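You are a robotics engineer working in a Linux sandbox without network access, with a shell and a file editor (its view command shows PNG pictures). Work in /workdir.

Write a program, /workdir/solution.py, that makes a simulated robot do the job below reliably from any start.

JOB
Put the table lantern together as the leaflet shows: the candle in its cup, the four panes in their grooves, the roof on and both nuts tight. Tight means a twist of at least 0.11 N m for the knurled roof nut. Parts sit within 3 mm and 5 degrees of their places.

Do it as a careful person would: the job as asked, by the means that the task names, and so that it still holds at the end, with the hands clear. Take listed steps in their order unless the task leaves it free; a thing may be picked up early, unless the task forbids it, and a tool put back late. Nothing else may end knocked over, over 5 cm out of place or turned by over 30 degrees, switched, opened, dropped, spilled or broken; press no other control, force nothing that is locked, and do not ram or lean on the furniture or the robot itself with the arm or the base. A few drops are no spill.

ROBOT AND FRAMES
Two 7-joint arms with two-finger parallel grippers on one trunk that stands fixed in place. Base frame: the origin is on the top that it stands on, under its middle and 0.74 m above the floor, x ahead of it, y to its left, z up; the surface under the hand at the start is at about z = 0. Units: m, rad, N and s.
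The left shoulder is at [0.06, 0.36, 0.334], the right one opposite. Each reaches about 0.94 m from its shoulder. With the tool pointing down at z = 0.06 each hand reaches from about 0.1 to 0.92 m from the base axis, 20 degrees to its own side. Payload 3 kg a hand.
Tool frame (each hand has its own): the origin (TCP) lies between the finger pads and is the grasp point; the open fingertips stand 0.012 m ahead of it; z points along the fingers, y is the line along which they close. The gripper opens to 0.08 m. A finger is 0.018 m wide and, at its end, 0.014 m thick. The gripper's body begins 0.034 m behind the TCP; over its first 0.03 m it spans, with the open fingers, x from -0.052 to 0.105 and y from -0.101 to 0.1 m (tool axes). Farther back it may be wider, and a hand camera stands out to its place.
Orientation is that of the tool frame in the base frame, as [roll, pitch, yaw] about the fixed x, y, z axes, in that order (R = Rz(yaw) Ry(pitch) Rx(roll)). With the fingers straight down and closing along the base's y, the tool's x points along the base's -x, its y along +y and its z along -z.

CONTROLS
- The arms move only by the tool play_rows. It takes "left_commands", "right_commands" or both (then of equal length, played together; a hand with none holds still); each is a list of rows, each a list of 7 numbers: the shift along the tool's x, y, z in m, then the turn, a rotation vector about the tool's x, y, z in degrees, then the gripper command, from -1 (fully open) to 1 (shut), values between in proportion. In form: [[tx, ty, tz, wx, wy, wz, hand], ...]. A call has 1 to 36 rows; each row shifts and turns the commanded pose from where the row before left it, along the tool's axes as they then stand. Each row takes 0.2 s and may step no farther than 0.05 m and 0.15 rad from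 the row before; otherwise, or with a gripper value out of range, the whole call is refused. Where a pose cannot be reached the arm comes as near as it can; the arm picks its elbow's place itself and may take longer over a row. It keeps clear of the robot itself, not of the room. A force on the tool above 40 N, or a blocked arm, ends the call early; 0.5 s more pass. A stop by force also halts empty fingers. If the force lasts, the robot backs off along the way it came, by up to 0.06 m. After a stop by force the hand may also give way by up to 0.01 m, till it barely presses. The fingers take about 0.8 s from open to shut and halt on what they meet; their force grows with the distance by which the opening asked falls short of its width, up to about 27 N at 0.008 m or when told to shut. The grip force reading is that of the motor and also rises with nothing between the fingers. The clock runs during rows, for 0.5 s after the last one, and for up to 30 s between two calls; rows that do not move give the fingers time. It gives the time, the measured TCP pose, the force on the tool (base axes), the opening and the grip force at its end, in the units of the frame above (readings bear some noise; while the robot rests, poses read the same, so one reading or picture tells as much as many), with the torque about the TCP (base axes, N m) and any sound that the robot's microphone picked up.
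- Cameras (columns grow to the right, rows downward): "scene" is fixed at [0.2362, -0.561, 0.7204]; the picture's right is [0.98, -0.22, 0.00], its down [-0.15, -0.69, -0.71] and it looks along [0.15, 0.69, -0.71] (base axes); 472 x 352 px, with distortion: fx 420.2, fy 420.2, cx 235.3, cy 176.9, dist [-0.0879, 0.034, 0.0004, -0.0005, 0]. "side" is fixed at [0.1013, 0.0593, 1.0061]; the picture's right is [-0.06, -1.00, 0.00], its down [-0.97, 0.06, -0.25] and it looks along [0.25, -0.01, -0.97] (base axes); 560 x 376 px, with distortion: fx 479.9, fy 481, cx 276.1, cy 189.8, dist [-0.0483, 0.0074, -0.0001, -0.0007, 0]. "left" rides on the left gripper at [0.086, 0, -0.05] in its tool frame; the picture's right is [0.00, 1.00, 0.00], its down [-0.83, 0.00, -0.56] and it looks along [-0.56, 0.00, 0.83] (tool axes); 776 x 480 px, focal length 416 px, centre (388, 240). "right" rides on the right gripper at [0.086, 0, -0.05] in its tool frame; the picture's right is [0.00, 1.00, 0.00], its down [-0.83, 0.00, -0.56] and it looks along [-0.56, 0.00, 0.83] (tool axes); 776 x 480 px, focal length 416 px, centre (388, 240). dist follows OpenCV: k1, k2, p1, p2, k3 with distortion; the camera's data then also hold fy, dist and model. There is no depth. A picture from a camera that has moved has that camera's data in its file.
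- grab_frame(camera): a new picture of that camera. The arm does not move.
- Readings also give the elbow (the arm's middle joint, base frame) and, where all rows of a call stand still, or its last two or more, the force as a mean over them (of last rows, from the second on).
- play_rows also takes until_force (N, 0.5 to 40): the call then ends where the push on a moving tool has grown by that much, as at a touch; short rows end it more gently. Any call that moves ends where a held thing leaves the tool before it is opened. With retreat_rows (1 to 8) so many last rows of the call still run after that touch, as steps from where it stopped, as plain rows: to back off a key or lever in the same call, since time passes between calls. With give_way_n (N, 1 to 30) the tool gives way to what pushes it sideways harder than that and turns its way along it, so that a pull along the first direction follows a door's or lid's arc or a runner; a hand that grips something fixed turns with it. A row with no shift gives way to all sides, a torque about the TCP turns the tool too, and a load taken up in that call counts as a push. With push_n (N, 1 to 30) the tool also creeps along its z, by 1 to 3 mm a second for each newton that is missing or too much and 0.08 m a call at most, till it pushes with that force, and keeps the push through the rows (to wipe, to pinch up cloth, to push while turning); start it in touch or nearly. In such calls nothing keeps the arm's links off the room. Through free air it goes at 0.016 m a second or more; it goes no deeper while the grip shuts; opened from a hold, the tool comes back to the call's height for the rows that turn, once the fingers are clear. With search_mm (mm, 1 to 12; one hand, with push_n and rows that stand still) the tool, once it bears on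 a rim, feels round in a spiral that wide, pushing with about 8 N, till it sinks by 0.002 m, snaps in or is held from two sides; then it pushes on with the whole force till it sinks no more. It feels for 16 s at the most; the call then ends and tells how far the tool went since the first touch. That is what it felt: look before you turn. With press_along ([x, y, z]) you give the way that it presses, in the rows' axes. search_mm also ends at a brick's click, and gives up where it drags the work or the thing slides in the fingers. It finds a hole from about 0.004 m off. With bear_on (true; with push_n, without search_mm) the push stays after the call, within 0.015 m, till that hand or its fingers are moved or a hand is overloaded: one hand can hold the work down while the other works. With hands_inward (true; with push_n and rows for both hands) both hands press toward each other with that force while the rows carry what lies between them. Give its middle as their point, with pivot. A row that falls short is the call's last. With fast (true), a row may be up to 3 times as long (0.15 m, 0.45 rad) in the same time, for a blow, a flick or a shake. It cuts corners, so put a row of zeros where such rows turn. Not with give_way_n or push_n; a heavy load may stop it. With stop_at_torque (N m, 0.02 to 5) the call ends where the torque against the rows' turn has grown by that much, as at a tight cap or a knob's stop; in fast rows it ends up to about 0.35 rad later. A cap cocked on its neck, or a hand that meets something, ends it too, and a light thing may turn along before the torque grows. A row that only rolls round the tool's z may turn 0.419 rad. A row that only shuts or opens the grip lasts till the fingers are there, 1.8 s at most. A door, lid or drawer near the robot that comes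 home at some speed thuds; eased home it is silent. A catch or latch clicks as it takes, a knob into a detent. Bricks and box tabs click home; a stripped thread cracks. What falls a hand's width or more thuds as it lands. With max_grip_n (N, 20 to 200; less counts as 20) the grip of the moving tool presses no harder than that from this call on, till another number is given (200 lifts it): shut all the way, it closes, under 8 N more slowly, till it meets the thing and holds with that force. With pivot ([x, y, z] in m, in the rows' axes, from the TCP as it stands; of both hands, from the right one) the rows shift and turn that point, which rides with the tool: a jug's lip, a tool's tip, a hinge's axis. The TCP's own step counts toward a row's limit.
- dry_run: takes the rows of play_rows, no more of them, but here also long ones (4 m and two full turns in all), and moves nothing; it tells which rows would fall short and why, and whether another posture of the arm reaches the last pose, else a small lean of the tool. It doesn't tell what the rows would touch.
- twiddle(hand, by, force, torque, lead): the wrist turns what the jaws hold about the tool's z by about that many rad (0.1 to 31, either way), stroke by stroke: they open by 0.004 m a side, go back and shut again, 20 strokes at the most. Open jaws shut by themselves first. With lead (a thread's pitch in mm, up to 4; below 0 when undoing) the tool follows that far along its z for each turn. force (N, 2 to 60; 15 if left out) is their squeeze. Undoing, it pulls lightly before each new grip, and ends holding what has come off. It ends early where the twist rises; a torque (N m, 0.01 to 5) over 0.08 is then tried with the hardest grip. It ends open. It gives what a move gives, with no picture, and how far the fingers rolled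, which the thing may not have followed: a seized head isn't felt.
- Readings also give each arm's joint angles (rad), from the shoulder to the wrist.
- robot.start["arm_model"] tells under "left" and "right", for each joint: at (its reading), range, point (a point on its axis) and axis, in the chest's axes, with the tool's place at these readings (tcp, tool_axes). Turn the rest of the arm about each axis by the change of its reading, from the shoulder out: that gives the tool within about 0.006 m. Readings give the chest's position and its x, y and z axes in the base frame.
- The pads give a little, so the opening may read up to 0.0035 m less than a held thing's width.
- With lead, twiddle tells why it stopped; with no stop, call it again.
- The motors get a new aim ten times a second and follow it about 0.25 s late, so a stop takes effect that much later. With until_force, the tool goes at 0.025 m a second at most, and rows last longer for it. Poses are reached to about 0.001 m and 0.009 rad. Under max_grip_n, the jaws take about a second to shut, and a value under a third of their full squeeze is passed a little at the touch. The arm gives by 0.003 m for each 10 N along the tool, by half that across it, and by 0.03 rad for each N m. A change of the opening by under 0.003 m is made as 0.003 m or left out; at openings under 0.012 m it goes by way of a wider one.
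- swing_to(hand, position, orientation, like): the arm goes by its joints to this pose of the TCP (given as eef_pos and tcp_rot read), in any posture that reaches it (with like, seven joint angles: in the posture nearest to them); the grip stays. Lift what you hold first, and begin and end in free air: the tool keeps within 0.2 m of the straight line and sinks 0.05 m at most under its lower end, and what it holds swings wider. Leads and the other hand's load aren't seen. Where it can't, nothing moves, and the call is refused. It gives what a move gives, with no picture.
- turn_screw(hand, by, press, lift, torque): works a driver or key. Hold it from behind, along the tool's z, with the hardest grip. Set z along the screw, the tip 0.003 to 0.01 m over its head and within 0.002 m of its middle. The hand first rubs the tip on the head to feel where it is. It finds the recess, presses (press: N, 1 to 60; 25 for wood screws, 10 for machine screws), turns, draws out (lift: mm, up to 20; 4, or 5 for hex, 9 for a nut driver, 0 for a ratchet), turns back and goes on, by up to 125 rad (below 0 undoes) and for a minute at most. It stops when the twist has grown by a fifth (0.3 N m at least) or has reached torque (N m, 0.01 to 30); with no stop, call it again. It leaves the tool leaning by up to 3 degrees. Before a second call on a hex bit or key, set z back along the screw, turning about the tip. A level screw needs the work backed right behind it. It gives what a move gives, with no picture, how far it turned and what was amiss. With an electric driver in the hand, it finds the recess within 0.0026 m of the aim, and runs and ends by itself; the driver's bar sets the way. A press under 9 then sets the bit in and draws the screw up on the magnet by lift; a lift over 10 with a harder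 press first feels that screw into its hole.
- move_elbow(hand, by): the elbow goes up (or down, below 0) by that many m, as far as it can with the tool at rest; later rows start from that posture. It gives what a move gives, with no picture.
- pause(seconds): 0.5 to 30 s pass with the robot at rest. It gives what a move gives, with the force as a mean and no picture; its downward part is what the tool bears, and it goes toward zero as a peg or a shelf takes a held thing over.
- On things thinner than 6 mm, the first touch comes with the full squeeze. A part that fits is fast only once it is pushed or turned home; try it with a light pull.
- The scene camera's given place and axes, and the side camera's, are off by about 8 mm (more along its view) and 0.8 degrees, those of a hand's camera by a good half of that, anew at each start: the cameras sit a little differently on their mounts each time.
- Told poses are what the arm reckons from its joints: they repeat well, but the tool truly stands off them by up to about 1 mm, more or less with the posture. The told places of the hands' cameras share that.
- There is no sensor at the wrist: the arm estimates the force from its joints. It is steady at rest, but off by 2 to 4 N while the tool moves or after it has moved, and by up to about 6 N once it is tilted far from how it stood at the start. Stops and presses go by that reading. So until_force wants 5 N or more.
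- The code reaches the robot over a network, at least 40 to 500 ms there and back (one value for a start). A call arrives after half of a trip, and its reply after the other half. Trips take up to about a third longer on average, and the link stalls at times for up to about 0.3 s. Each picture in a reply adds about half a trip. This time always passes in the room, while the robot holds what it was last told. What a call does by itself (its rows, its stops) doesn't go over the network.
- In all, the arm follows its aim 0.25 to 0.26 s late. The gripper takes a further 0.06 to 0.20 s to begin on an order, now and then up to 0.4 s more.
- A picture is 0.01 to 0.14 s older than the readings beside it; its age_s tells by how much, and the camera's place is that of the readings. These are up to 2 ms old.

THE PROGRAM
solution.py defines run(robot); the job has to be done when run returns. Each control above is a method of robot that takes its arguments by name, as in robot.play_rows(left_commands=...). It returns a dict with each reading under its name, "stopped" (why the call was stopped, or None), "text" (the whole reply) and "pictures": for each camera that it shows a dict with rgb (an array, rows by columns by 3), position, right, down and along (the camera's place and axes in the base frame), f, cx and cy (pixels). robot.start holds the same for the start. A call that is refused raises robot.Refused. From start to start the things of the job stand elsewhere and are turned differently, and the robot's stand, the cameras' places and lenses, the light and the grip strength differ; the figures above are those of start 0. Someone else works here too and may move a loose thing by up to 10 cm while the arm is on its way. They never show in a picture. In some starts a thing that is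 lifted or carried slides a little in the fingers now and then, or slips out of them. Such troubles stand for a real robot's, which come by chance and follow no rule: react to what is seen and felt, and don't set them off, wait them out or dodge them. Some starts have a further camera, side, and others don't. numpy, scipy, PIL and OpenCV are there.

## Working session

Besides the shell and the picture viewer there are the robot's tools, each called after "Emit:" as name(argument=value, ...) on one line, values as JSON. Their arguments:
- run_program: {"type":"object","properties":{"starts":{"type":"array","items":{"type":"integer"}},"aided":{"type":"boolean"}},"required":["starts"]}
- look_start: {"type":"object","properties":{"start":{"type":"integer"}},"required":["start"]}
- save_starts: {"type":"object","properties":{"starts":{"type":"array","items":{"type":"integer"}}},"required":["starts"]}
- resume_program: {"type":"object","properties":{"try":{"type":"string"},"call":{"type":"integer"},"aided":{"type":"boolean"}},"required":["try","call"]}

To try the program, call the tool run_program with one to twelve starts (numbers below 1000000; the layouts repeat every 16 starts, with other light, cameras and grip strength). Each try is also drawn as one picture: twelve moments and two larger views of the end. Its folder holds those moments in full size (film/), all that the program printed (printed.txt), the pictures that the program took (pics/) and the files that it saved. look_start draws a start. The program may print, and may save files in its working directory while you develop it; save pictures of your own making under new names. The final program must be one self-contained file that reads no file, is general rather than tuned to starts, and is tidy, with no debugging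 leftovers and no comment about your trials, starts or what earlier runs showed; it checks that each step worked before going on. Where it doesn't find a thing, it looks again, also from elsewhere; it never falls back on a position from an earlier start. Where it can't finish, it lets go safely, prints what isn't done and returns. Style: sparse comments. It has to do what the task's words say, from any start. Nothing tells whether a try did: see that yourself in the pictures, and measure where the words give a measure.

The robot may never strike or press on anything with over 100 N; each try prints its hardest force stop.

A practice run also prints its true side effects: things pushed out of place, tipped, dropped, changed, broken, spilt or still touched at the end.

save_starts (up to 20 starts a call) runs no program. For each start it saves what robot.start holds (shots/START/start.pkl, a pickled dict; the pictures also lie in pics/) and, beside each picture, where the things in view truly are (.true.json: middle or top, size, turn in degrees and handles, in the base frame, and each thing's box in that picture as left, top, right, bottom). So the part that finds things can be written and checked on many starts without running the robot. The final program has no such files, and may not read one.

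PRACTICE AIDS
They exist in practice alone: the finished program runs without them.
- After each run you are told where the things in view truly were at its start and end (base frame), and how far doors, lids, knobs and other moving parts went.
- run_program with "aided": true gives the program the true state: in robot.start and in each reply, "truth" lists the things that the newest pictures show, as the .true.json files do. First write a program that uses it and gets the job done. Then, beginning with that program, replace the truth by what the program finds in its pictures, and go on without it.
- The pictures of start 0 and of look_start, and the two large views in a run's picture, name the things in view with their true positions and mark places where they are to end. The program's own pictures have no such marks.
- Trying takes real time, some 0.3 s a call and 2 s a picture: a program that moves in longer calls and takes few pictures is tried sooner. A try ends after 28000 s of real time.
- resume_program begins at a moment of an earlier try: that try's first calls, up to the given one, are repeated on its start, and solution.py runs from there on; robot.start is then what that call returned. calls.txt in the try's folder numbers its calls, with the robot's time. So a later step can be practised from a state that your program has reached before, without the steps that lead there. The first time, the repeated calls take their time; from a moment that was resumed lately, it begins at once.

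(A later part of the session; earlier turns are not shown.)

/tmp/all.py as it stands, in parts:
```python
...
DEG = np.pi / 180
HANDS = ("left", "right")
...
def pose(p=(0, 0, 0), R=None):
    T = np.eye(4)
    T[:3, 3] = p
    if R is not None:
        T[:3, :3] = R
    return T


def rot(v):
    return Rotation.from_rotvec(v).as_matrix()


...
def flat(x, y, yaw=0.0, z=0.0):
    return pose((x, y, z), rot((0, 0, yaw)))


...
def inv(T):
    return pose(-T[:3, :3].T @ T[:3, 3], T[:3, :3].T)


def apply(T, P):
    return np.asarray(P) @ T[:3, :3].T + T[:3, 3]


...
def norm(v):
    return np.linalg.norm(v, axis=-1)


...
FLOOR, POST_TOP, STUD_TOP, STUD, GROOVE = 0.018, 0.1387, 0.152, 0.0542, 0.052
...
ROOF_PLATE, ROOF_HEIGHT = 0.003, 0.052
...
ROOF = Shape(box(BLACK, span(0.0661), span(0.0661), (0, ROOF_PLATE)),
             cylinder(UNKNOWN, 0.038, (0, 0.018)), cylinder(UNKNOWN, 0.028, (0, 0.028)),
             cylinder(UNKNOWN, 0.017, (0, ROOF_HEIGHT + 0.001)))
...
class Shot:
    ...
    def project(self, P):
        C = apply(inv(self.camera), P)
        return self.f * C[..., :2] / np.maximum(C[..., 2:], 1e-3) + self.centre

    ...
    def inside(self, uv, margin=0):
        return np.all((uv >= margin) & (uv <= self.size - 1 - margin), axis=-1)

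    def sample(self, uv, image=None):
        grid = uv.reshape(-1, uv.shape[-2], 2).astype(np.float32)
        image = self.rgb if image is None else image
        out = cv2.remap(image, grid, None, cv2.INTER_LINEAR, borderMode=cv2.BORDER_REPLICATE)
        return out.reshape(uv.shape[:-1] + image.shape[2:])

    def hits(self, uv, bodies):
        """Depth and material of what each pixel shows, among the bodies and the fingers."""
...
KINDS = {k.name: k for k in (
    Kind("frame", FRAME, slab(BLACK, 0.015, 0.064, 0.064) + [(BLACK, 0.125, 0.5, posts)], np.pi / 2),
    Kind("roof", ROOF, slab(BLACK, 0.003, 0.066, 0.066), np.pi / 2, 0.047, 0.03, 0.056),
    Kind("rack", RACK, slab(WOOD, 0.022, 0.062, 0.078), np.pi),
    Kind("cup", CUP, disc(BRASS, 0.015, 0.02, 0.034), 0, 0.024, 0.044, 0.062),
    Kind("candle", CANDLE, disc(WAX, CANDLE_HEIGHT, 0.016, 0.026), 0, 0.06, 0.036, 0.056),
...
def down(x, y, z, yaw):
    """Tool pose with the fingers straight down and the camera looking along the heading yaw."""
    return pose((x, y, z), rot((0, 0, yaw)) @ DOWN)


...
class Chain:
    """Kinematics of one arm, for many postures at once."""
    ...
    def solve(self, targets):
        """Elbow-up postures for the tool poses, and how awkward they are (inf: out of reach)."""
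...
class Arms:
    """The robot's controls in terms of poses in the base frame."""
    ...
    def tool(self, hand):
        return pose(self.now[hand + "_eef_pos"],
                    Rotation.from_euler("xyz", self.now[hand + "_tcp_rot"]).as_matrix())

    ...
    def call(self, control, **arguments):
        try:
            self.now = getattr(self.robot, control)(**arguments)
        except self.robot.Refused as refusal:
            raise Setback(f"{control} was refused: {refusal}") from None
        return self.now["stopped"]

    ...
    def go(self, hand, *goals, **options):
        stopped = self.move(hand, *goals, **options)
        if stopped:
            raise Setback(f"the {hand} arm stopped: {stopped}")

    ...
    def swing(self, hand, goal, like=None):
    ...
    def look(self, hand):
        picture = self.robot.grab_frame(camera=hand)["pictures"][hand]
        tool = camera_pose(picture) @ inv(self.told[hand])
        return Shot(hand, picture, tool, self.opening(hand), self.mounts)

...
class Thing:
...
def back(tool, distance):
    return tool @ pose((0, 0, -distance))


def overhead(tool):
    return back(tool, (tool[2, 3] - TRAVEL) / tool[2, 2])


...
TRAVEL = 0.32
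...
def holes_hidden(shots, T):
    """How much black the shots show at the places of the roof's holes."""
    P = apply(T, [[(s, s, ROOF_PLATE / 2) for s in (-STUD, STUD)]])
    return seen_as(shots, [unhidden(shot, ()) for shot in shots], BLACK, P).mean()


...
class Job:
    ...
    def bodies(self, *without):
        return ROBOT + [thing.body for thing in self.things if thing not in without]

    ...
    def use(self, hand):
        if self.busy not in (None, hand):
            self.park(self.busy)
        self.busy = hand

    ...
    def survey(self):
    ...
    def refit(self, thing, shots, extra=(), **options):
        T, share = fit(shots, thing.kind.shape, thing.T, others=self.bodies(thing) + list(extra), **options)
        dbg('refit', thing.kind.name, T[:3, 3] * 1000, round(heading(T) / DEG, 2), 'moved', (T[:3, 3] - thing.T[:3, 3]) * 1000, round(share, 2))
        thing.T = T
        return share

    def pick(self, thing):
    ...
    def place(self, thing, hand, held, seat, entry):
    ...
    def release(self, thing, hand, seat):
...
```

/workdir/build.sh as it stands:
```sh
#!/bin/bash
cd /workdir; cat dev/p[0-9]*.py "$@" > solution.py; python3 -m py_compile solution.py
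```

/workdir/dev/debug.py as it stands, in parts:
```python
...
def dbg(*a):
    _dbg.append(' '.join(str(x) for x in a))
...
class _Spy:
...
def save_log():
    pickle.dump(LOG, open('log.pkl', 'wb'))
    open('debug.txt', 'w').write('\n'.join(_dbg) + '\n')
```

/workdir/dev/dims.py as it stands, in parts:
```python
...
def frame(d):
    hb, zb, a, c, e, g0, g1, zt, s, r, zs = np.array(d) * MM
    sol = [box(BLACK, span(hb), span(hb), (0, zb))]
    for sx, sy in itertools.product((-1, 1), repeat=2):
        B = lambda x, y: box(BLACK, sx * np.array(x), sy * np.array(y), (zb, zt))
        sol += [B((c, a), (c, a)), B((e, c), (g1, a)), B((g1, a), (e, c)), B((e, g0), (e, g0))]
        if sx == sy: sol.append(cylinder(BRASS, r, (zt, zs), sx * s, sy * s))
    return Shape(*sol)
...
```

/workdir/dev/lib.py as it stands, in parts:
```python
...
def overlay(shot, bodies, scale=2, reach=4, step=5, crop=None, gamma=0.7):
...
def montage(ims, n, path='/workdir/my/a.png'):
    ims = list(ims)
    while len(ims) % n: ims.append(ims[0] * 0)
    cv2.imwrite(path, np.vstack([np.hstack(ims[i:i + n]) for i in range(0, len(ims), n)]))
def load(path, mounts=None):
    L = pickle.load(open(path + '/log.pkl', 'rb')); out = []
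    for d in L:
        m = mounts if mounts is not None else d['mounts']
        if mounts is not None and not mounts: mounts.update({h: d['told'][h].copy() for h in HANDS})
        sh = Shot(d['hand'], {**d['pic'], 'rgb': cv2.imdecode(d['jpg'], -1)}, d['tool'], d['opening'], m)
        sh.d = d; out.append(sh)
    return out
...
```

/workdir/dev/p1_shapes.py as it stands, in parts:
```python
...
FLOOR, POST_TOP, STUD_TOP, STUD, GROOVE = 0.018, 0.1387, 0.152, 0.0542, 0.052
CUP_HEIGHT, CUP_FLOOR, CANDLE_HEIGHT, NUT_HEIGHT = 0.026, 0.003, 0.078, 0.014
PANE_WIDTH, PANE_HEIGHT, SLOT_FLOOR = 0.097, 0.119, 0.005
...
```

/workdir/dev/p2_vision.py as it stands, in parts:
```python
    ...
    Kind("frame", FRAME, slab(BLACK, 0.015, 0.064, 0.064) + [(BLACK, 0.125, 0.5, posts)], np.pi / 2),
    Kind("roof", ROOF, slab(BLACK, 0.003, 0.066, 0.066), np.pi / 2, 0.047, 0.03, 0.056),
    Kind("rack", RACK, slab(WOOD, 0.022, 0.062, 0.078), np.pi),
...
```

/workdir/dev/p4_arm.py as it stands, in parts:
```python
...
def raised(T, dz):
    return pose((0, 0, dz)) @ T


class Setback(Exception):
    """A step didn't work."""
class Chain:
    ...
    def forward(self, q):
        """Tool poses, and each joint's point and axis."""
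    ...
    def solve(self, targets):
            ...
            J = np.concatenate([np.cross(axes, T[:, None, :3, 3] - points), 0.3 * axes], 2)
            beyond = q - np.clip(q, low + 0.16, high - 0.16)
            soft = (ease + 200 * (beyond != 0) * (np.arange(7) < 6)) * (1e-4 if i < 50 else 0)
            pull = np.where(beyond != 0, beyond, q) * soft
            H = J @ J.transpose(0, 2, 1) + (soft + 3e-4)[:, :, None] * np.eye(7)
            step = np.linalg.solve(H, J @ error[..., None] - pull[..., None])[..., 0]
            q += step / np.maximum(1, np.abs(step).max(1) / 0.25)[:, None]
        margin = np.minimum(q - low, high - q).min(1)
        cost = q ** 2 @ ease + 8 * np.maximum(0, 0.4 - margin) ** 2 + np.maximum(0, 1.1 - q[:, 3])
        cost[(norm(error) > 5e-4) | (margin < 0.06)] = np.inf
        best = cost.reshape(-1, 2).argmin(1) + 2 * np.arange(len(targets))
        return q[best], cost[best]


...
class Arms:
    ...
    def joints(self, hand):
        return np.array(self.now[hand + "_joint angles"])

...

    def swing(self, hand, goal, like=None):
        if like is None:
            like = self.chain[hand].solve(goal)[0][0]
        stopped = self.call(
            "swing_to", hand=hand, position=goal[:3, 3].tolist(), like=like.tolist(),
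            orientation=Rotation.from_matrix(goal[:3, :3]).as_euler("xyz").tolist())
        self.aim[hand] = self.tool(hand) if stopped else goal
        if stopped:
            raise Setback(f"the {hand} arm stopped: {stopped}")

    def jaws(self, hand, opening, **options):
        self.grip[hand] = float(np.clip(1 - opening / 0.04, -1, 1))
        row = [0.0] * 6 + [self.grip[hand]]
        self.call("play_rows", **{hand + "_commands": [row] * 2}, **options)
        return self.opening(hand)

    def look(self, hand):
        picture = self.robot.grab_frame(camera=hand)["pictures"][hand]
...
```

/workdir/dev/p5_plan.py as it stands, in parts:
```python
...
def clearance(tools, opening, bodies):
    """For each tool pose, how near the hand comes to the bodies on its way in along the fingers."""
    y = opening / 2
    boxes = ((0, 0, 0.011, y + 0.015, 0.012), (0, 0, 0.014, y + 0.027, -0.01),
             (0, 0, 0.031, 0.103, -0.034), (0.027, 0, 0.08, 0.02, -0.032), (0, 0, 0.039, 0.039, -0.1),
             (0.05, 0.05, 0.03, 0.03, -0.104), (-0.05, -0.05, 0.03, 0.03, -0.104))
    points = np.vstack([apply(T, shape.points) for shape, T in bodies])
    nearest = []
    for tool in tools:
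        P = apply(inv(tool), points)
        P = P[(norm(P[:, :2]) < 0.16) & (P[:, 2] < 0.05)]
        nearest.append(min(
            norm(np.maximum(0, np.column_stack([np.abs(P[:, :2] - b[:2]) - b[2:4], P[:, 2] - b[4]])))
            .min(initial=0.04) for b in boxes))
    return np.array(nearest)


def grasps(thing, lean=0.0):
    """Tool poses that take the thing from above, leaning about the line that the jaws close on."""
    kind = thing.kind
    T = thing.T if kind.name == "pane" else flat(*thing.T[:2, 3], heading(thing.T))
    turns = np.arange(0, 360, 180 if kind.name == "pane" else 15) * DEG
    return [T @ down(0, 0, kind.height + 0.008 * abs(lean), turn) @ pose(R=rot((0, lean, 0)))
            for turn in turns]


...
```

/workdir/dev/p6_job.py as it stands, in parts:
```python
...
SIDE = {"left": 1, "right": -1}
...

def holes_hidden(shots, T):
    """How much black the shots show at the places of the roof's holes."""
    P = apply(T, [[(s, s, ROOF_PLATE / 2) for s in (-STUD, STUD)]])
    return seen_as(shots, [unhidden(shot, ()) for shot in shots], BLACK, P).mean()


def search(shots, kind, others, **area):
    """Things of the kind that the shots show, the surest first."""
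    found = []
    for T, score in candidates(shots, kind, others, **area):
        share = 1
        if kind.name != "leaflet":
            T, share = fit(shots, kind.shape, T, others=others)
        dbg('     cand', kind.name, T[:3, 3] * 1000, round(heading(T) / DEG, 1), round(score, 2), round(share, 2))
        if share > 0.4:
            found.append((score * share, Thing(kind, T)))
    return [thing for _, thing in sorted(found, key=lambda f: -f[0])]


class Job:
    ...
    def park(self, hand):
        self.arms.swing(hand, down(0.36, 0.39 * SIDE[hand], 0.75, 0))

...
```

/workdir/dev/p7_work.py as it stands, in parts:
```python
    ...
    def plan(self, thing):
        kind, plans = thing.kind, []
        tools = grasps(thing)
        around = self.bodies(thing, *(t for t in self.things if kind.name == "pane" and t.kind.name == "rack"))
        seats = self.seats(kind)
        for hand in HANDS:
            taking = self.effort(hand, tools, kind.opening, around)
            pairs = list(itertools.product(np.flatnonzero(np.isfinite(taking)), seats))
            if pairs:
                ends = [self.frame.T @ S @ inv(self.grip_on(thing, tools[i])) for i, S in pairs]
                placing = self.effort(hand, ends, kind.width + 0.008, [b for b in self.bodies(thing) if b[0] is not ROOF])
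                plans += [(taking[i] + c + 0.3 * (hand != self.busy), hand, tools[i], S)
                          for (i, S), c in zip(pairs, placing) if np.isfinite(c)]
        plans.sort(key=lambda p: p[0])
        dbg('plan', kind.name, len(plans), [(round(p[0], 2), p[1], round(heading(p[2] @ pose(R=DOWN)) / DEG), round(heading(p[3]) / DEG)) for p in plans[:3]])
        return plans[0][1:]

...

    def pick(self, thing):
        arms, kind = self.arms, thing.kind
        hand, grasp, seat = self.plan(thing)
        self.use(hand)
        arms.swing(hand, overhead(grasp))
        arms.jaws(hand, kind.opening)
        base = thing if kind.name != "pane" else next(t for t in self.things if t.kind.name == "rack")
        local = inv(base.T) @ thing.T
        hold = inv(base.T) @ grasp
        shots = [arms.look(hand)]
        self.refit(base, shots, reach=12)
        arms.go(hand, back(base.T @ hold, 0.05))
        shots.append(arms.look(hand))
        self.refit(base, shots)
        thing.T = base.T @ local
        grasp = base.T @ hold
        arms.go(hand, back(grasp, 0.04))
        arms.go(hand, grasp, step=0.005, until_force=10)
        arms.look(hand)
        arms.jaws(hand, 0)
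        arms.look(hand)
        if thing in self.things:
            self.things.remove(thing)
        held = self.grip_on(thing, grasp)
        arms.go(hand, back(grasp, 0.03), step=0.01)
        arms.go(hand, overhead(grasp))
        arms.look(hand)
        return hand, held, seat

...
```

View /workdir/my/a.png

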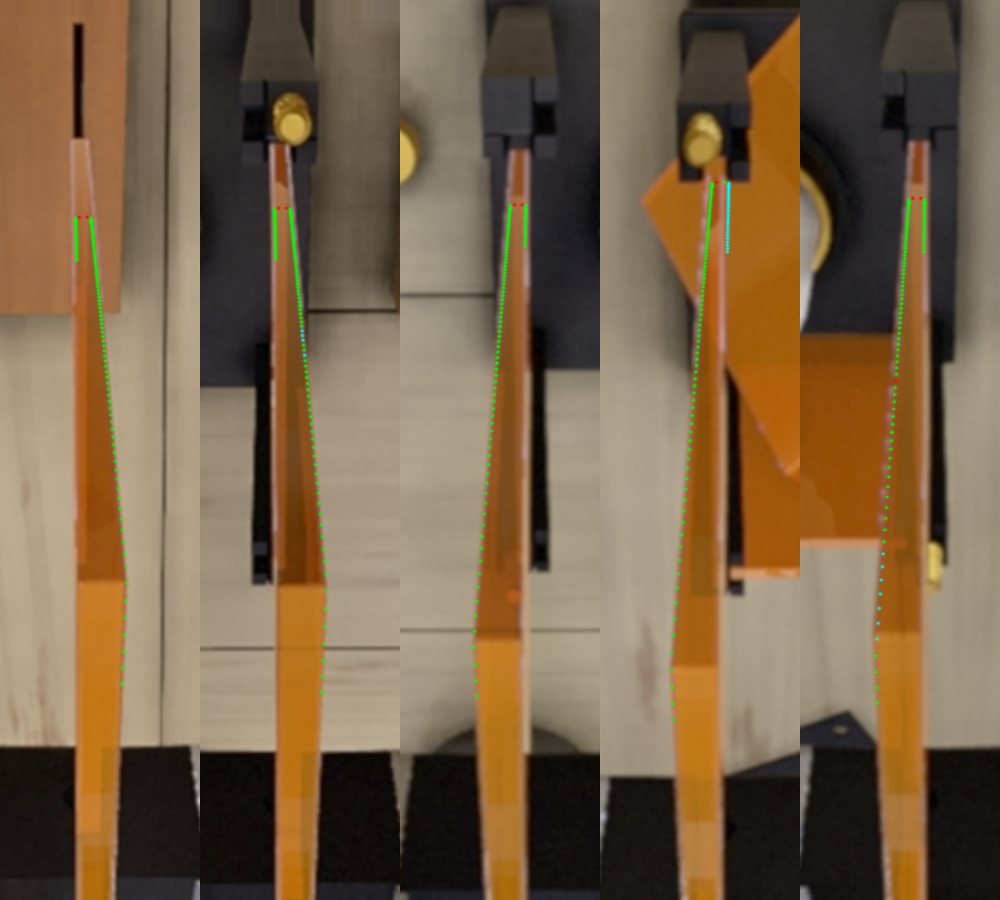

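```bash
cd /workdir/dev && sed -i 's/CUP_HEIGHT, CUP_FLOOR, CANDLE_HEIGHT, NUT_HEIGHT = 0.026, 0.003,/CUP_HEIGHT, CUP_FLOOR, CANDLE_HEIGHT, NUT_HEIGHT = 0.026, 0.0043,/' p1_shapes.py && cat >> debug.py <<'EOF'
import base64
def snap(J, name, **extra):
    A = J.arms
    st = dict(mounts=A.mounts, told=A.told, aim=A.aim, grip=A.grip, busy=J.busy, call=A.robot.n, chain={h: vars(A.chain[h]) for h in HANDS},
              things=[(t.kind.name, t.T, J.seated.get(t)) for t in J.things], extra=extra)
    open(f'state_{name}.txt', 'w').write(base64.b64encode(pickle.dumps(st)).decode())
    dbg('SNAP', name, 'call', A.robot.n)
def restore(robot, text):
    st = pickle.loads(base64.b64decode(text))
    def init(self, robot):
        self.robot, self.now = _Spy(robot), robot.start
        self.robot.n = st['call']
        self.chain = {h: Chain.__new__(Chain) for h in HANDS}
        for h in HANDS: vars(self.chain[h]).update(st['chain'][h])
        self.mounts, self.told, self.aim, self.grip = st['mounts'], st['told'], st['aim'], st['grip']
    Arms.__init__ = init
    J = Job(robot); J.busy = st['busy']
    for n, T, S in st['things']:
        t = Thing(KINDS[n], T); J.things.append(t)
        if S is not None: J.seated[t] = S
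        if n == 'frame': J.frame = t
    return J, st['extra']
EOF
cat > t4.py <<'EOF'
def run(robot):
    J = Job(robot); A = J.arms
    try:
        J.survey()
        snap(J, 'survey')
        get = lambda n: [t for t in J.things if t.kind.name == n]
        th = get('roof')[0]
        J.use('left'); A.swing('left', down(*th.T[:2, 3], TRAVEL, 0)); sh = [A.look('left')]
        J.refit(th, sh)
        hs = [holes_hidden(sh, th.T @ flat(0, 0, a)) for a in (0, np.pi / 2)]; dbg('holes', hs)
        th.T = th.T @ flat(0, 0, np.argmin(hs) * np.pi / 2)
        hand, held, seat = J.pick(th); J.place(th, hand, held, seat, STUD_TOP - POST_TOP)
        if A.tool(hand)[2, 3] > POST_TOP + th.kind.height + 0.003: return
        J.release(th, hand, seat)
        snap(J, 'roof')
        th = get('nut')[0]
        hand, held, seat = J.pick(th)
        J.arms.swing(hand, overhead(J.frame.T @ seat @ inv(held))); A.look(hand)
        A.go(hand, back(J.frame.T @ seat @ inv(held), 0.018)); A.look(hand)
        A.call('pause', seconds=0.5)
        snap(J, 'nut', hand=hand, held=held, seat=seat)
    except Setback as e:
        dbg(e); print(e)
    finally:
        save_log()
EOF
cd .. && ./build.sh dev/debug.py dev/t4.py; cat > show.sh <<'EOF'
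#!/bin/bash
sed 's/ q \[[^]]*\]//; s/play_rows //; s/  */ /g; s/the commanded pose now lies.*//; s/np.float64//g' | grep -v '^ pic\|>> ."stopped in' | cut -c1-${1:-230}
EOF
chmod +x show.sh
```

```text
(no output)
```

Emit:
run_program(starts=[0], aided=true)

```text
start 0: the program ran to its end; ended at 79 s after 38 calls; force stops 0; side effects: none; picture: runs/009_start0/film.png
truly, at the start (base frame, m): candle cup middle [0.334, 0.145, 0.013], turned -138.0 degrees; lantern candle middle [0.454, 0.104, 0.039], turned 139.0 degrees; amber pane middle [0.341, -0.192, 0.065], turned -88.0 degrees; amber pane middle [0.38, -0.19, 0.065], turned -88.0 degrees; amber pane middle [0.42, -0.188, 0.065], turned -88.0 degrees; amber pane middle [0.464, -0.186, 0.065], turned -88.0 degrees; lantern roof middle [0.329, 0.342, 0.029], turned -148.0 degrees; knurled roof nut middle [0.212, 0.108, 0.007], turned -120.0 degrees; knurled roof nut middle [0.351, 0.067, 0.007], turned 14.0 degrees; pane rack middle [0.402, -0.189, 0.013], turned -88.0 degrees; leaflet middle [0.631, 0.049, 0.133], turned -84.0 degrees; ashtray middle [0.687, 0.502, 0.018], turned -85.0 degrees; lantern frame middle [0.345, -0.032, 0.076], turned -85.0 degrees
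truly, at the end (base frame, m): candle cup middle [0.334, 0.145, 0.013], turned -138.0 degrees; lantern candle middle [0.454, 0.104, 0.039], turned 139.0 degrees; amber pane middle [0.341, -0.192, 0.065], turned -88.0 degrees; amber pane middle [0.38, -0.19, 0.065], turned -88.0 degrees; amber pane middle [0.42, -0.188, 0.065], turned -88.0 degrees; amber pane middle [0.464, -0.186, 0.065], turned -88.0 degrees; lantern roof middle [0.329, 0.342, 0.029], turned -148.0 degrees; knurled roof nut middle [0.212, 0.108, 0.007], turned -120.0 degrees; knurled roof nut middle [0.351, 0.067, 0.007], turned 14.0 degrees
swing_to was refused: it found no way there; nothing moved
```

```bash
cd /workdir && tail -8 runs/009_start0/debug.txt | cut -c1-250
```

```text
   [34 71.1] swing_to right  p [ 359.8 -390.6  749.6] r [ 0.09 -0.   -0.21] F [ 1.3 -0.6 -0.1] M [0.2, -0.1, 0.18] open 0.08 0.1 q [-0.08 -0.38 -0.01  1.3  -0.    2.23 -0.09] 
   [35 74.5] swing_to left  p [328.7 341.8 320.4] r [-0.03  0.   -0.21] F [1.4 0.4 0.8] M [0.06, 0.16, 0.05] open 0.08 0.0 q [ 0.07 -0.94  0.    2.88  0.    1.21  0.06] 
   pic 12 call 36 left _run_code/<module>/run
refit roof [328.89 341.54   0.  ] 32.3 moved [ 0.07 -0.72 -0.  ] 0.99
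holes [np.float32(0.7214985), np.float32(0.5)]
plan roof 79 [(np.float64(0.36), 'right', 107, 0), (np.float64(0.36), 'right', 122, 0), (np.float64(0.36), 'right', 92, 0)]
   [37 78.5] swing_to left  p [359.8 389.8 750.4] r [-0.03 -0.11 -0.21] F [ 0.3 -1.9 -1.1] M [0.3, 0.09, -0.1] open 0.08 0.1 q [-0.09 -0.38 -0.    1.3  -0.    2.22 -0.1 ] 
swing_to was refused: it found no way there; nothing moved
```

```bash
cd /workdir/dev && cat > v5.py <<'EOF'
from lib import *
S=load('../runs/009_start0'); s=S[12]
T=flat(.32889,.34154,32.3*DEG)
im=overlay(s,[(ROOF,T)],scale=3,crop=(900,700))
montage([im],1)
ch=Chain(pickle.load(open('../shots/0/start.pkl','rb'))['arm_model']['left'],pose((0,0,.3341)))
for x,z,l in ((0.3,1.0,90),(0.25,1.0,90),(0.3,0.95,60),(0.25,0.95,60),(0.2,0.9,45),(0.3,0.9,45)):
    print(x,z,l,ch.solve(down(x,0.38,z,0)@pose(R=rot((0,-l*DEG,0)))),(down(x,0.38,z,0)@pose(R=rot((0,-l*DEG,0))))[:3,2])
EOF
python3 v5.py
```

```text
0.3 1.0 90 (array([[ 0.02, -0.9 , -0.04,  1.74,  0.  ,  0.73, -0.03]]), array([0.])) [ 1.  0. -0.]
0.25 1.0 90 (array([[ 0.02, -0.99, -0.04,  1.75, -0.  ,  0.82, -0.03]]), array([0.])) [ 1.  0. -0.]
0.3 0.95 60 (array([[ 0.  , -0.74, -0.04,  1.4 ,  0.01,  1.44, -0.04]]), array([0.])) [ 0.87  0.   -0.5 ]
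0.25 0.95 60 (array([[ 0.01, -0.82, -0.04,  1.39, -0.  ,  1.52, -0.03]]), array([0.])) [ 0.87  0.   -0.5 ]
0.2 0.9 45 (array([[ 0.  , -0.83, -0.04,  1.33, -0.  ,  1.86, -0.04]]), array([0.])) [ 0.71  0.   -0.71]
0.3 0.9 45 (array([[-0.01, -0.69, -0.04,  1.35,  0.01,  1.7 , -0.04]]), array([0.])) [ 0.71  0.   -0.71]
```

View /workdir/my/a.png

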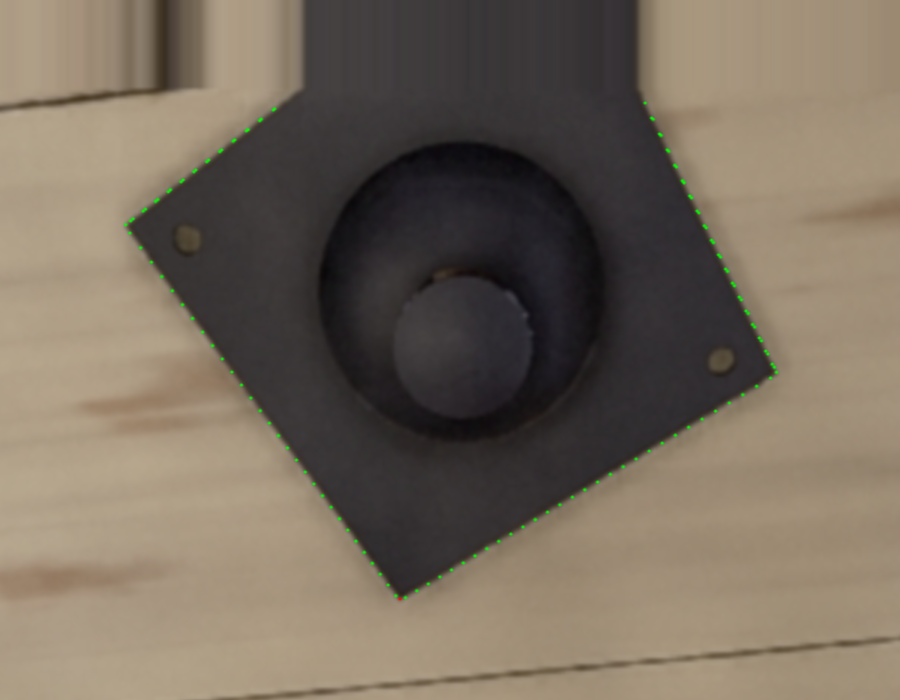

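```bash
cd /workdir/dev && python3 - <<'EOF'
s=open('p6_job.py').read()
a=s.index('def holes_hidden'); b=s.index('def search')
s=s[:a]+'''def holes_shown(shots, T):
    """How much lighter than the plate around them the shots show the places of the roof's holes."""
    a = np.arange(12) * np.pi / 6
    rings = np.multiply.outer([0.0015, 0.0075], np.column_stack([np.cos(a), np.sin(a), 0 * a]))
    steps = []
    for shot, s in itertools.product(shots, (-STUD, STUD)):
        uv = shot.project(apply(T, rings + (s, s, ROOF_PLATE / 2)))
        if shot.inside(uv).all() and np.isinf(shot.hits(uv[1], ())[0]).all():
            hole, plate = np.median(shot.sample(uv)[..., 0], axis=1)
            steps.append(hole - plate)
    return np.mean(steps or [0])


'''+s[b:]
s=s.replace("down(0.36, 0.39 * SIDE[hand], 0.75, 0))","tipped(down(0.3, 0.38 * SIDE[hand], 1.0, 0), -60 * DEG))")
open('p6_job.py','w').write(s)
s=open('p5_plan.py').read()
s=s.replace('''    return [T @ down(0, 0, kind.height + 0.008 * abs(lean), turn) @ pose(R=rot((0, lean, 0)))
            for turn in turns]
''','''    return [tipped(T @ down(0, 0, kind.height + 0.008 * abs(lean), turn), lean) for turn in turns]


def tipped(tool, angle):
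    return tool @ pose(R=rot((0, angle, 0)))
''')
open('p5_plan.py','w').write(s)
s=open('p7_work.py').read()
s=s.replace("arms.swing(hand, overhead(grasp))","arms.swing(hand, tipped(overhead(grasp), 12 * DEG))")
s=s.replace("arms.go(hand, back(base.T @ hold, 0.05))","arms.go(hand, overhead(base.T @ hold), back(base.T @ hold, 0.05))")
open('p7_work.py','w').write(s)
s=open('t4.py').read()
s=s.replace("A.swing('left', down(*th.T[:2, 3], TRAVEL, 0))","A.swing('left', tipped(down(*th.T[:2, 3], TRAVEL, 0), 12 * DEG))").replace('holes_hidden','holes_shown').replace('argmin','argmax')
open('t4.py','w').write(s)
EOF
cd .. && ./build.sh dev/debug.py dev/t4.py
```

```text
(no output)
```

Emit:
run_program(starts=[0], aided=true)

```text
start 0: the program ran to its end; ended at 82 s after 38 calls; force stops 0; side effects: none; picture: runs/010_start0/film.png
truly, at the start (base frame, m): candle cup middle [0.334, 0.145, 0.013], turned -138.0 degrees; lantern candle middle [0.454, 0.104, 0.039], turned 139.0 degrees; amber pane middle [0.341, -0.192, 0.065], turned -88.0 degrees; amber pane middle [0.38, -0.19, 0.065], turned -88.0 degrees; amber pane middle [0.42, -0.188, 0.065], turned -88.0 degrees; amber pane middle [0.464, -0.186, 0.065], turned -88.0 degrees; lantern roof middle [0.329, 0.342, 0.029], turned -148.0 degrees; knurled roof nut middle [0.212, 0.108, 0.007], turned -120.0 degrees; knurled roof nut middle [0.351, 0.067, 0.007], turned 14.0 degrees; pane rack middle [0.402, -0.189, 0.013], turned -88.0 degrees; leaflet middle [0.631, 0.049, 0.133], turned -84.0 degrees; ashtray middle [0.687, 0.502, 0.018], turned -85.0 degrees; lantern frame middle [0.345, -0.032, 0.076], turned -85.0 degrees
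truly, at the end (base frame, m): candle cup middle [0.334, 0.145, 0.013], turned -138.0 degrees; lantern candle middle [0.454, 0.104, 0.039], turned 139.0 degrees; amber pane middle [0.341, -0.192, 0.065], turned -88.0 degrees; amber pane middle [0.38, -0.19, 0.065], turned -88.0 degrees; amber pane middle [0.42, -0.188, 0.065], turned -88.0 degrees; amber pane middle [0.464, -0.186, 0.065], turned -88.0 degrees; lantern roof middle [0.329, 0.342, 0.029], turned -148.0 degrees; knurled roof nut middle [0.212, 0.108, 0.007], turned -120.0 degrees; knurled roof nut middle [0.351, 0.067, 0.007], turned 14.0 degrees
swing_to was refused: it found no way there; nothing moved
```

```bash
cd /workdir && sed -n '/^SNAP survey/,$p' runs/010_start0/debug.txt | ./show.sh;  grep "pic " runs/010_start0/debug.txt | awk '{printf "%s:%s ",$2,$6}' | sed 's#<module>/run/##g'
```

```text
SNAP survey call 33
 [34 73.7] swing_to right p [ 300.4 -380.4 1000. ] r [ 0.19 -60.1 0.23] F [ 0.1 -0.2 1.7] M [0.09, -0.11, 0.21] open 0.08 0.0 
 [35 77.6] swing_to left p [329.1 342.4 320.2] r [-0.08 11.97 -0.08] F [ 0.7 -1.1 1.3] M [0.16, -0.01, 0.1] open 0.08 0.1 
refit roof [328.87 341.81 0. ] 32.29 moved [-0.04 -0.41 -0. ] 0.98
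holes [np.float32(0.11746134), np.float32(0.0006082803)]
plan roof 76 [((0.37), 'right', 107, 0), ((0.37), 'right', 107, 180), ((0.37), 'right', 122, 0)]
 [37 82.1] swing_to left p [ 300.2 380.3 1000.4] r [ -0.02 -59.87 -0.14] F [-0.5 -1.5 1.6] M [0.23, 0.01, 0.32] open 0.08 0.0 
swing_to was refused: it found no way there; nothing moved
0:run/survey/overview 1:run/survey/overview 2:run/survey/calibrate 3:run/survey/calibrate 4:run/survey/calibrate 5:run/survey/calibrate 6:run/survey/overview 7:run/survey/overview 8:run/survey/calibrate 9:run/survey/calibrate 10:run/survey/calibrate 11:run/survey/calibrate 12:_run_code/<module>/run 
```

```bash
cd /workdir/dev && python3 - <<'EOF'
s=open('p4_arm.py').read()
a=s.index('    def swing('); b=s.index('    def jaws')
s=s[:a]+'''    def swing(self, hand, goal, like=None):
        """Go by the joints; long ways in halves."""
        chain = self.chain[hand]
        if like is None:
            like = chain.solve(goal)[0][0]
        half = (self.joints(hand) + like) / 2
        between, middle = chain.forward(half[None])[0][0], (self.aim[hand] + goal)[:3, 3] / 2
        if norm(between[:3, 3] - middle) > 0.12:
            self.swing(hand, raised(between, max(0, middle[2] - between[2, 3])), half)
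        stopped = self.call(
            "swing_to", hand=hand, position=goal[:3, 3].tolist(), like=like.tolist(),
            orientation=Rotation.from_matrix(goal[:3, :3]).as_euler("xyz").tolist())
        self.aim[hand] = self.tool(hand) if stopped else goal
        if stopped:
            raise Setback(f"the {hand} arm stopped: {stopped}")

'''+s[b:]
open('p4_arm.py','w').write(s)
s=open('t4.py').read()
s=s.replace("J = Job(robot); A = J.arms","J, X = restore(robot, STATE); A = J.arms").replace("        J.survey()\n        snap(J, 'survey')\n","")
open('t5.py','w').write(s)
EOF
cd .. && cat > rbuild.sh <<'EOF'
#!/bin/bash
# rbuild.sh run state test
cd /workdir; echo "STATE = '$(cat runs/$1/state_$2.txt)'" > dev/state.py; ./build.sh dev/debug.py dev/state.py dev/$3.py; grep "SNAP $2" runs/$1/debug.txt
EOF
chmod +x rbuild.sh; ./rbuild.sh 010_start0 survey t5
```

```text
SNAP survey call 33
```

Emit:
resume_program(try="010_start0", call=33, aided=true)

```text
start 0: the program ran to its end; ended at 76 s after 9 calls; force stops 0; side effects: none; picture: runs/011_start0/film.png
truly, at the start (base frame, m): candle cup middle [0.334, 0.145, 0.013], turned -138.0 degrees; lantern candle middle [0.454, 0.104, 0.039], turned 139.0 degrees; amber pane middle [0.341, -0.192, 0.065], turned -88.0 degrees; amber pane middle [0.38, -0.19, 0.065], turned -88.0 degrees; amber pane middle [0.42, -0.188, 0.065], turned -88.0 degrees; amber pane middle [0.464, -0.186, 0.065], turned -88.0 degrees; lantern roof middle [0.329, 0.342, 0.029], turned -148.0 degrees; knurled roof nut middle [0.212, 0.108, 0.007], turned -120.0 degrees; knurled roof nut middle [0.351, 0.067, 0.007], turned 14.0 degrees; pane rack middle [0.402, -0.189, 0.013], turned -88.0 degrees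; leaflet middle [0.631, 0.049, 0.133], turned -84.0 degrees; ashtray middle [0.687, 0.502, 0.018], turned -85.0 degrees; lantern frame middle [0.345, -0.032, 0.076], turned -85.0 degrees
truly, at the end (base frame, m): candle cup middle [0.334, 0.145, 0.013], turned -138.0 degrees; lantern candle middle [0.454, 0.104, 0.039], turned 139.0 degrees; amber pane middle [0.341, -0.192, 0.065], turned -88.0 degrees; amber pane middle [0.38, -0.19, 0.065], turned -88.0 degrees; amber pane middle [0.42, -0.188, 0.065], turned -88.0 degrees; amber pane middle [0.464, -0.186, 0.065], turned -88.0 degrees; lantern roof middle [0.329, 0.342, 0.029], turned -148.0 degrees; knurled roof nut middle [0.212, 0.108, 0.007], turned -120.0 degrees; knurled roof nut middle [0.351, 0.067, 0.007], turned 14.0 degrees
swing_to was refused: it found no way there; nothing moved
```

```bash
cd /workdir && R=$(ls -d runs/* | tail -1); echo $R; cat $R/debug.txt | ./show.sh;  grep "pic " $R/debug.txt | awk '{printf "%s:%s ",$2,$6}' | sed 's#<module>/run/##g'
```

```text
runs/011_start0
 [34 60.9] swing_to right p [ 501.9 -193.8 702.1] r [-16.99 -30.72 107.52] F [-2. -1.7 0. ] M [0.02, -0.36, 0.18] open 0.08 0.0 
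 [35 63.7] swing_to right p [ 300.4 -379.8 1000.1] r [ 0.11 -59.99 -0.44] F [-0.4 -1.4 -0.2] M [0.07, -0.28, 0.23] open 0.08 0.1 
 [36 66.0] swing_to left p [435.8 355.5 688.5] r [ -1.46 -24. -0.61] F [ 0. -1. 1.4] M [0.22, 0.09, 0.18] open 0.08 0.1 
 [37 68.3] swing_to left p [328. 341.9 319.9] r [ 0.05 11.69 -0.21] F [ 0.4 -0.6 1.1] M [0.16, -0.01, 0.16] open 0.08 0.1 
refit roof [328.88 341.68 0. ] 32.32 moved [-0.03 -0.54 -0. ] 0.98
holes [np.float32(0.16966942), np.float32(0.0015181378)]
plan roof 76 [((0.36), 'right', 107, 0), ((0.36), 'right', 107, 180), ((0.36), 'right', 122, 0)]
 [39 71.3] swing_to left p [434.7 354.7 688.9] r [ -1.6 -23.94 -0.8 ] F [ 0.3 -0.4 -0.4] M [0.1, 0.03, -0.06] open 0.08 0.1 
 [40 73.5] swing_to left p [300.1 380.4 999.5] r [ 0.07 -59.99 -0.4 ] F [ 0.3 -1.3 1.1] M [0.25, 0.03, 0.22] open 0.08 0.1 
 [41 75.7] swing_to right p [563.4 -25.1 750.9] r [ 0.12 -26.82 51.81] F [ 0.2 -0.6 0.1] M [-0.02, -0.27, 0.24] open 0.08 0.1 
swing_to was refused: it found no way there; nothing moved
0:_run_code/<module>/run 
```

```bash
cd /workdir/dev && python3 - <<'EOF'
s=open('p4_arm.py').read()
s=s.replace('''            like = chain.solve(goal)[0][0]
''','''            (like,), (cost,) = chain.solve(goal)
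            if np.isinf(cost):
                raise Setback(f"a place is out of the {hand} arm's reach")
''').replace("np.maximum(0, 1.1 - q[:, 3])","np.maximum(0, 1.4 - q[:, 3])").replace("middle) > 0.12","middle) > 0.15")
open('p4_arm.py','w').write(s)
s=open('p7_work.py').read()
s=s.replace("arms.swing(hand, tipped(overhead(grasp), 12 * DEG))","self.hover(hand, grasp)")
s=s.replace('''    def pick(self''','''    def hover(self, hand, tool):
        """Go high over the tool pose, with the camera tipped toward it where the arm allows."""
        poses = [tipped(overhead(tool), angle * DEG) for angle in (12, 0)]
        cost = self.arms.chain[hand].solve(poses)[1]
        self.arms.swing(hand, poses[int(cost[0] > cost[1] + 0.7)])

    def pick(self''')
open('p7_work.py','w').write(s)
EOF
cd ..;  ./rbuild.sh 010_start0 survey t5
```

```text
SNAP survey call 33
```

Emit:
resume_program(try="010_start0", call=33, aided=true)

```text
start 0: the program crashed; ended at 105 s after 31 calls; force stops 0; side effects: none; picture: runs/012_start0/film.png
truly, at the start (base frame, m): candle cup middle [0.334, 0.145, 0.013], turned -138.0 degrees; lantern candle middle [0.454, 0.104, 0.039], turned 139.0 degrees; amber pane middle [0.341, -0.192, 0.065], turned -88.0 degrees; amber pane middle [0.38, -0.19, 0.065], turned -88.0 degrees; amber pane middle [0.42, -0.188, 0.065], turned -88.0 degrees; amber pane middle [0.464, -0.186, 0.065], turned -88.0 degrees; lantern roof middle [0.329, 0.342, 0.029], turned -148.0 degrees; knurled roof nut middle [0.212, 0.108, 0.007], turned -120.0 degrees; knurled roof nut middle [0.351, 0.067, 0.007], turned 14.0 degrees; pane rack middle [0.402, -0.189, 0.013], turned -88.0 degrees; leaflet middle [0.631, 0.049, 0.133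], turned -84.0 degrees; ashtray middle [0.687, 0.502, 0.018], turned -85.0 degrees; lantern frame middle [0.345, -0.032, 0.076], turned -85.0 degrees
truly, at the end (base frame, m): candle cup middle [0.334, 0.145, 0.013], turned -138.0 degrees; lantern candle middle [0.454, 0.104, 0.039], turned 139.0 degrees; amber pane middle [0.341, -0.192, 0.065], turned -88.0 degrees; amber pane middle [0.38, -0.19, 0.065], turned -88.0 degrees; amber pane middle [0.42, -0.188, 0.065], turned -88.0 degrees; amber pane middle [0.464, -0.186, 0.065], turned -88.0 degrees; lantern roof middle [0.344, -0.033, 0.167], turned -85.0 degrees; knurled roof nut middle [0.212, 0.108, 0.007], turned -120.0 degrees; knurled roof nut middle [0.351, 0.067, 0.007], turned 14.0 degrees; lantern frame middle [0.345, -0.032, 0.076], turned -85.0 degrees; pane rack middle [0.402, -0.189, 0.013], turned -88.0 degrees; leaflet middle [0.631, 0.049, 0.133], turned -84.0 degrees
Traceback (most recent call last):
  File "solution.py", line 956, in run
    hand, held, seat = J.pick(th)
                       ~~~~~~^^^^
  File "solution.py", line 820, in pick
    hand, grasp, seat = self.plan(thing)
                        ~~~~~~~~~^^^^^^^
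  File "solution.py", line 804, in plan
    return plans[0][1:]
           ~~~~~^^^
IndexError: list index out of range
```

```bash
cd /workdir && R=$(ls -d runs/* | tail -1); echo $R; cat $R/debug.txt | ./show.sh | sed -n '/^plan roof/,$p';  grep "pic " $R/debug.txt | awk '{printf "%s:%s ",$2,$6}' | sed 's#<module>/run/##g'
```

```text
runs/012_start0
plan roof 76 [((0.83), 'right', 107, 0), ((0.83), 'right', 107, 180), ((0.83), 'right', 122, 0)]
 [38 71.8] swing_to left p [ 299.5 380.1 1000.2] r [ -0.02 -59.99 0.18] F [-0.2 -0.7 2.8] M [0.31, 0.25, 0.2] open 0.08 0.0 
 [39 73.8] swing_to right p [559.3 -22.6 746.7] r [ 3.21 -31.14 52.74] F [-0.3 -0.6 0.6] M [-0.01, -0.24, 0.1] open 0.08 0.1 
 [40 75.9] swing_to right p [327.7 341.9 319.8] r [ 0.12 -0.06 107.41] F [-0.8 -3.5 0.8] M [0.21, -0.35, 0.12] open 0.08 0.0 
 [41 77.3] right p [329. 341.6 320.3] r [ -0.14 0.15 107.06] F [ 0.6 -3.1 0.1] M [0.26, -0.22, 0.19] open 0.056 0.1 
refit roof [327.29 342.17 -0. ] 32.35 moved [-1.5 0.42 -0. ] 0.98
 [43 80.1] right p [327.1 342.5 97.3] r [ -0.09 0.1 107.52] F [-1. -2.6 0.7] M [0.19, -0.33, 0.36] open 0.056 0.1 
refit roof [328.1 341.79 0. ] 32.35 moved [ 0.81 -0.39 0. ] 0.71
 [45 81.4] right p [328.3 341.6 86.9] r [ -0.09 0.1 107.52] F [ 0. -3.4 0.1] M [0.31, -0.19, 0.26] open 0.056 0.1 
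 [46 83.7] right {'until_force': 10} p [328.4 341.8 46.8] r [ -0.09 0.1 107.52] F [ 1. -1. 1.1] M [0.0, -0.19, 0.25] open 0.056 0.0 
 [48 85.4] right p [328.3 341.7 46.8] r [ -0.09 0.1 107.52] F [ 1. -1.5 1.3] M [0.05, -0.1, 0.24] open 0.0336 27.4 
 [50 87.0] right p [328.2 341.8 76.9] r [ -0.2 0.18 107.52] F [-0.6 -1.8 -2.5] M [0.05, -0.22, 0.13] open 0.0336 26.9 
 [51 89.5] right p [328.1 341.4 319.1] r [ -0.15 0.24 107.52] F [-1.9 0.7 -4.5] M [-0.22, -0.4, 0.35] open 0.0336 26.7 
 [53 93.0] swing_to right p [344.2 -32.8 320.2] r [ -0.17 0.06 170.49] F [ 0.2 1. -1.2] M [-0.1, -0.09, 0.19] open 0.0336 27.3 
refit frame [343.95 -31.76 -0. ] 95.48 moved [-0.23 0.17 -0. ] 0.98
 [55 95.1] right p [344.1 -31.8 206.7] r [ -0.25 0.07 170.37] F [ 1.2 -1.7 -3.4] M [0.15, -0.02, 0.18] open 0.0336 27.2 
refit frame [344.45 -32.14 -0. ] 95.41 moved [ 0.49 -0.38 -0. ] 0.63
 [57 96.9] right p [344.3 -32.8 202.8] r [ -0.17 0.06 170.37] F [ 0.9 0.4 -2.8] M [-0.06, 0.04, 0.21] open 0.0336 26.9 
aim [344.45 -32.14 185.7 ]
 [58 98.7] right {'until_force': 8} p [344.3 -32.3 194.8] r [ -0.17 0.06 170.37] F [ 1.7 -1.4 -1.6] M [0.13, 0.12, 0.29] open 0.0336 27.5 
 [59 100.0] right {'until_force': 8} p [344.4 -32.1 184.6] r [ -0.18 -0.12 170.37] F [ 0.4 -1.5 2.3] M [0.23, 0.16, 0.44] open 0.0336 26.8 
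short by [-0.05 -0.03 1.1 ] None
 [61 102.1] right p [344.5 -32.3 183.5] r [ -0.27 -0.11 170.37] F [ 0.8 -1.8 2.2] M [0.11, -0.01, 0.34] open 0.0416 0.0 
 [62 103.3] right p [344. -33. 214.] r [ -0.27 -0.11 170.37] F [-0.2 -1.9 1.1] M [0.16, -0.16, 0.19] open 0.0416 0.1 
 [63 104.9] right p [343.9 -33.1 320.5] r [ -0.27 -0.11 170.37] F [-1.8 -1.9 -0.4] M [0.11, -0.41, 0.06] open 0.0416 0.0 
SNAP roof call 64
plan nut 0 []
0:_run_code/<module>/run 1:pick 2:pick 3:pick 4:pick 5:pick 6:place 7:place 8:place 9:release 
```

```bash
cd /workdir/dev && python3 - <<'EOF'
s=open('p5_plan.py').read()
s=s.replace('''    boxes = ((0, 0, 0.011, y + 0.015, 0.012), (0, 0, 0.014, y + 0.027, -0.01),
             (0, 0, 0.031, 0.103, -0.034), (0.027, 0, 0.08, 0.02, -0.032), (0, 0, 0.039, 0.039, -0.1),
             (0.05, 0.05, 0.03, 0.03, -0.104), (-0.05, -0.05, 0.03, 0.03, -0.104))
''','''    boxes = [(0, 0, 0.031, 0.103, -0.034), (0.027, 0, 0.08, 0.02, -0.032), (0, 0, 0.039, 0.039, -0.1)]
    for s in (-1, 1):
        boxes += [(0, s * (y + 0.0075), 0.011, 0.0075, 0.012), (0, s * (y + 0.014), 0.014, 0.014, -0.01),
                  (s * 0.05, s * 0.05, 0.03, 0.03, -0.104)]
''')
open('p5_plan.py','w').write(s)
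s=open('p7_work.py').read()
s=s.replace("[b for b in self.bodies(thing) if b[0] is not ROOF]","self.bodies(thing)")
open('p7_work.py','w').write(s)
s=open('p2_vision.py').read()
s=s.replace("0.047, 0.03, 0.056","0.047, 0.034, 0.056")
open('p2_vision.py','w').write(s)
EOF
cat > t6.py <<'EOF'
def run(robot):
    J, X = restore(robot, STATE); A = J.arms
    try:
        get = lambda n: [t for t in J.things if t.kind.name == n]
        th = get('nut')[0]
        hand, held, seat = J.pick(th)
        J.arms.swing(hand, overhead(J.frame.T @ seat @ inv(held))); A.look(hand)
        A.go(hand, back(J.frame.T @ seat @ inv(held), 0.018)); A.look(hand)
        A.call('pause', seconds=0.5)
        snap(J, 'nut', hand=hand, held=held, seat=seat)
    except Setback as e:
        dbg(e); print(e)
    finally:
        save_log()
EOF
cd ..; tail -3 runs/012_start0/calls.txt; ./rbuild.sh 012_start0 roof t6
```

```text
62 103.3 s play_rows
63 104.9 s play_rows
64 105.1 s grab_frame
SNAP roof call 64
```

Emit:
resume_program(try="012_start0", call=64, aided=true)

```text
start 0: the program ran to its end; ended at 130 s after 18 calls; force stops 0; side effects: glazed nut0 is still touched; picture: runs/013_start0/film.png
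truly, at the start (base frame, m): candle cup middle [0.334, 0.145, 0.013], turned -138.0 degrees; lantern candle middle [0.454, 0.104, 0.039], turned 139.0 degrees; amber pane middle [0.341, -0.192, 0.065], turned -88.0 degrees; amber pane middle [0.38, -0.19, 0.065], turned -88.0 degrees; amber pane middle [0.42, -0.188, 0.065], turned -88.0 degrees; amber pane middle [0.464, -0.186, 0.065], turned -88.0 degrees; lantern roof middle [0.329, 0.342, 0.029], turned -148.0 degrees; knurled roof nut middle [0.212, 0.108, 0.007], turned -120.0 degrees; knurled roof nut middle [0.351, 0.067, 0.007], turned 14.0 degrees; pane rack middle [0.402, -0.189, 0.013], turned -88.0 degrees; leaflet middle [0.631, 0.049, 0.133], turned -84.0 degrees; ashtray middle [0.687, 0.502, 0.018], turned -85.0 degrees; lantern frame middle [0.345, -0.032, 0.076], turned -85.0 degrees
truly, at the end (base frame, m): candle cup middle [0.334, 0.145, 0.013], turned -138.0 degrees; lantern candle middle [0.454, 0.104, 0.039], turned 139.0 degrees; amber pane middle [0.341, -0.192, 0.065], turned -88.0 degrees; amber pane middle [0.38, -0.19, 0.065], turned -88.0 degrees; amber pane middle [0.42, -0.188, 0.065], turned -88.0 degrees; amber pane middle [0.464, -0.186, 0.065], turned -88.0 degrees; lantern roof middle [0.344, -0.033, 0.167], turned -85.0 degrees; knurled roof nut middle [0.404, -0.082, 0.166], turned -75.0 degrees; knurled roof nut middle [0.351, 0.067, 0.007], turned 14.0 degrees; lantern frame middle [0.345, -0.032, 0.076], turned -85.0 degrees; pane rack middle [0.402, -0.189, 0.013], turned -88.0 degrees; leaflet middle [0.631, 0.049, 0.133], turned -84.0 degrees
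```

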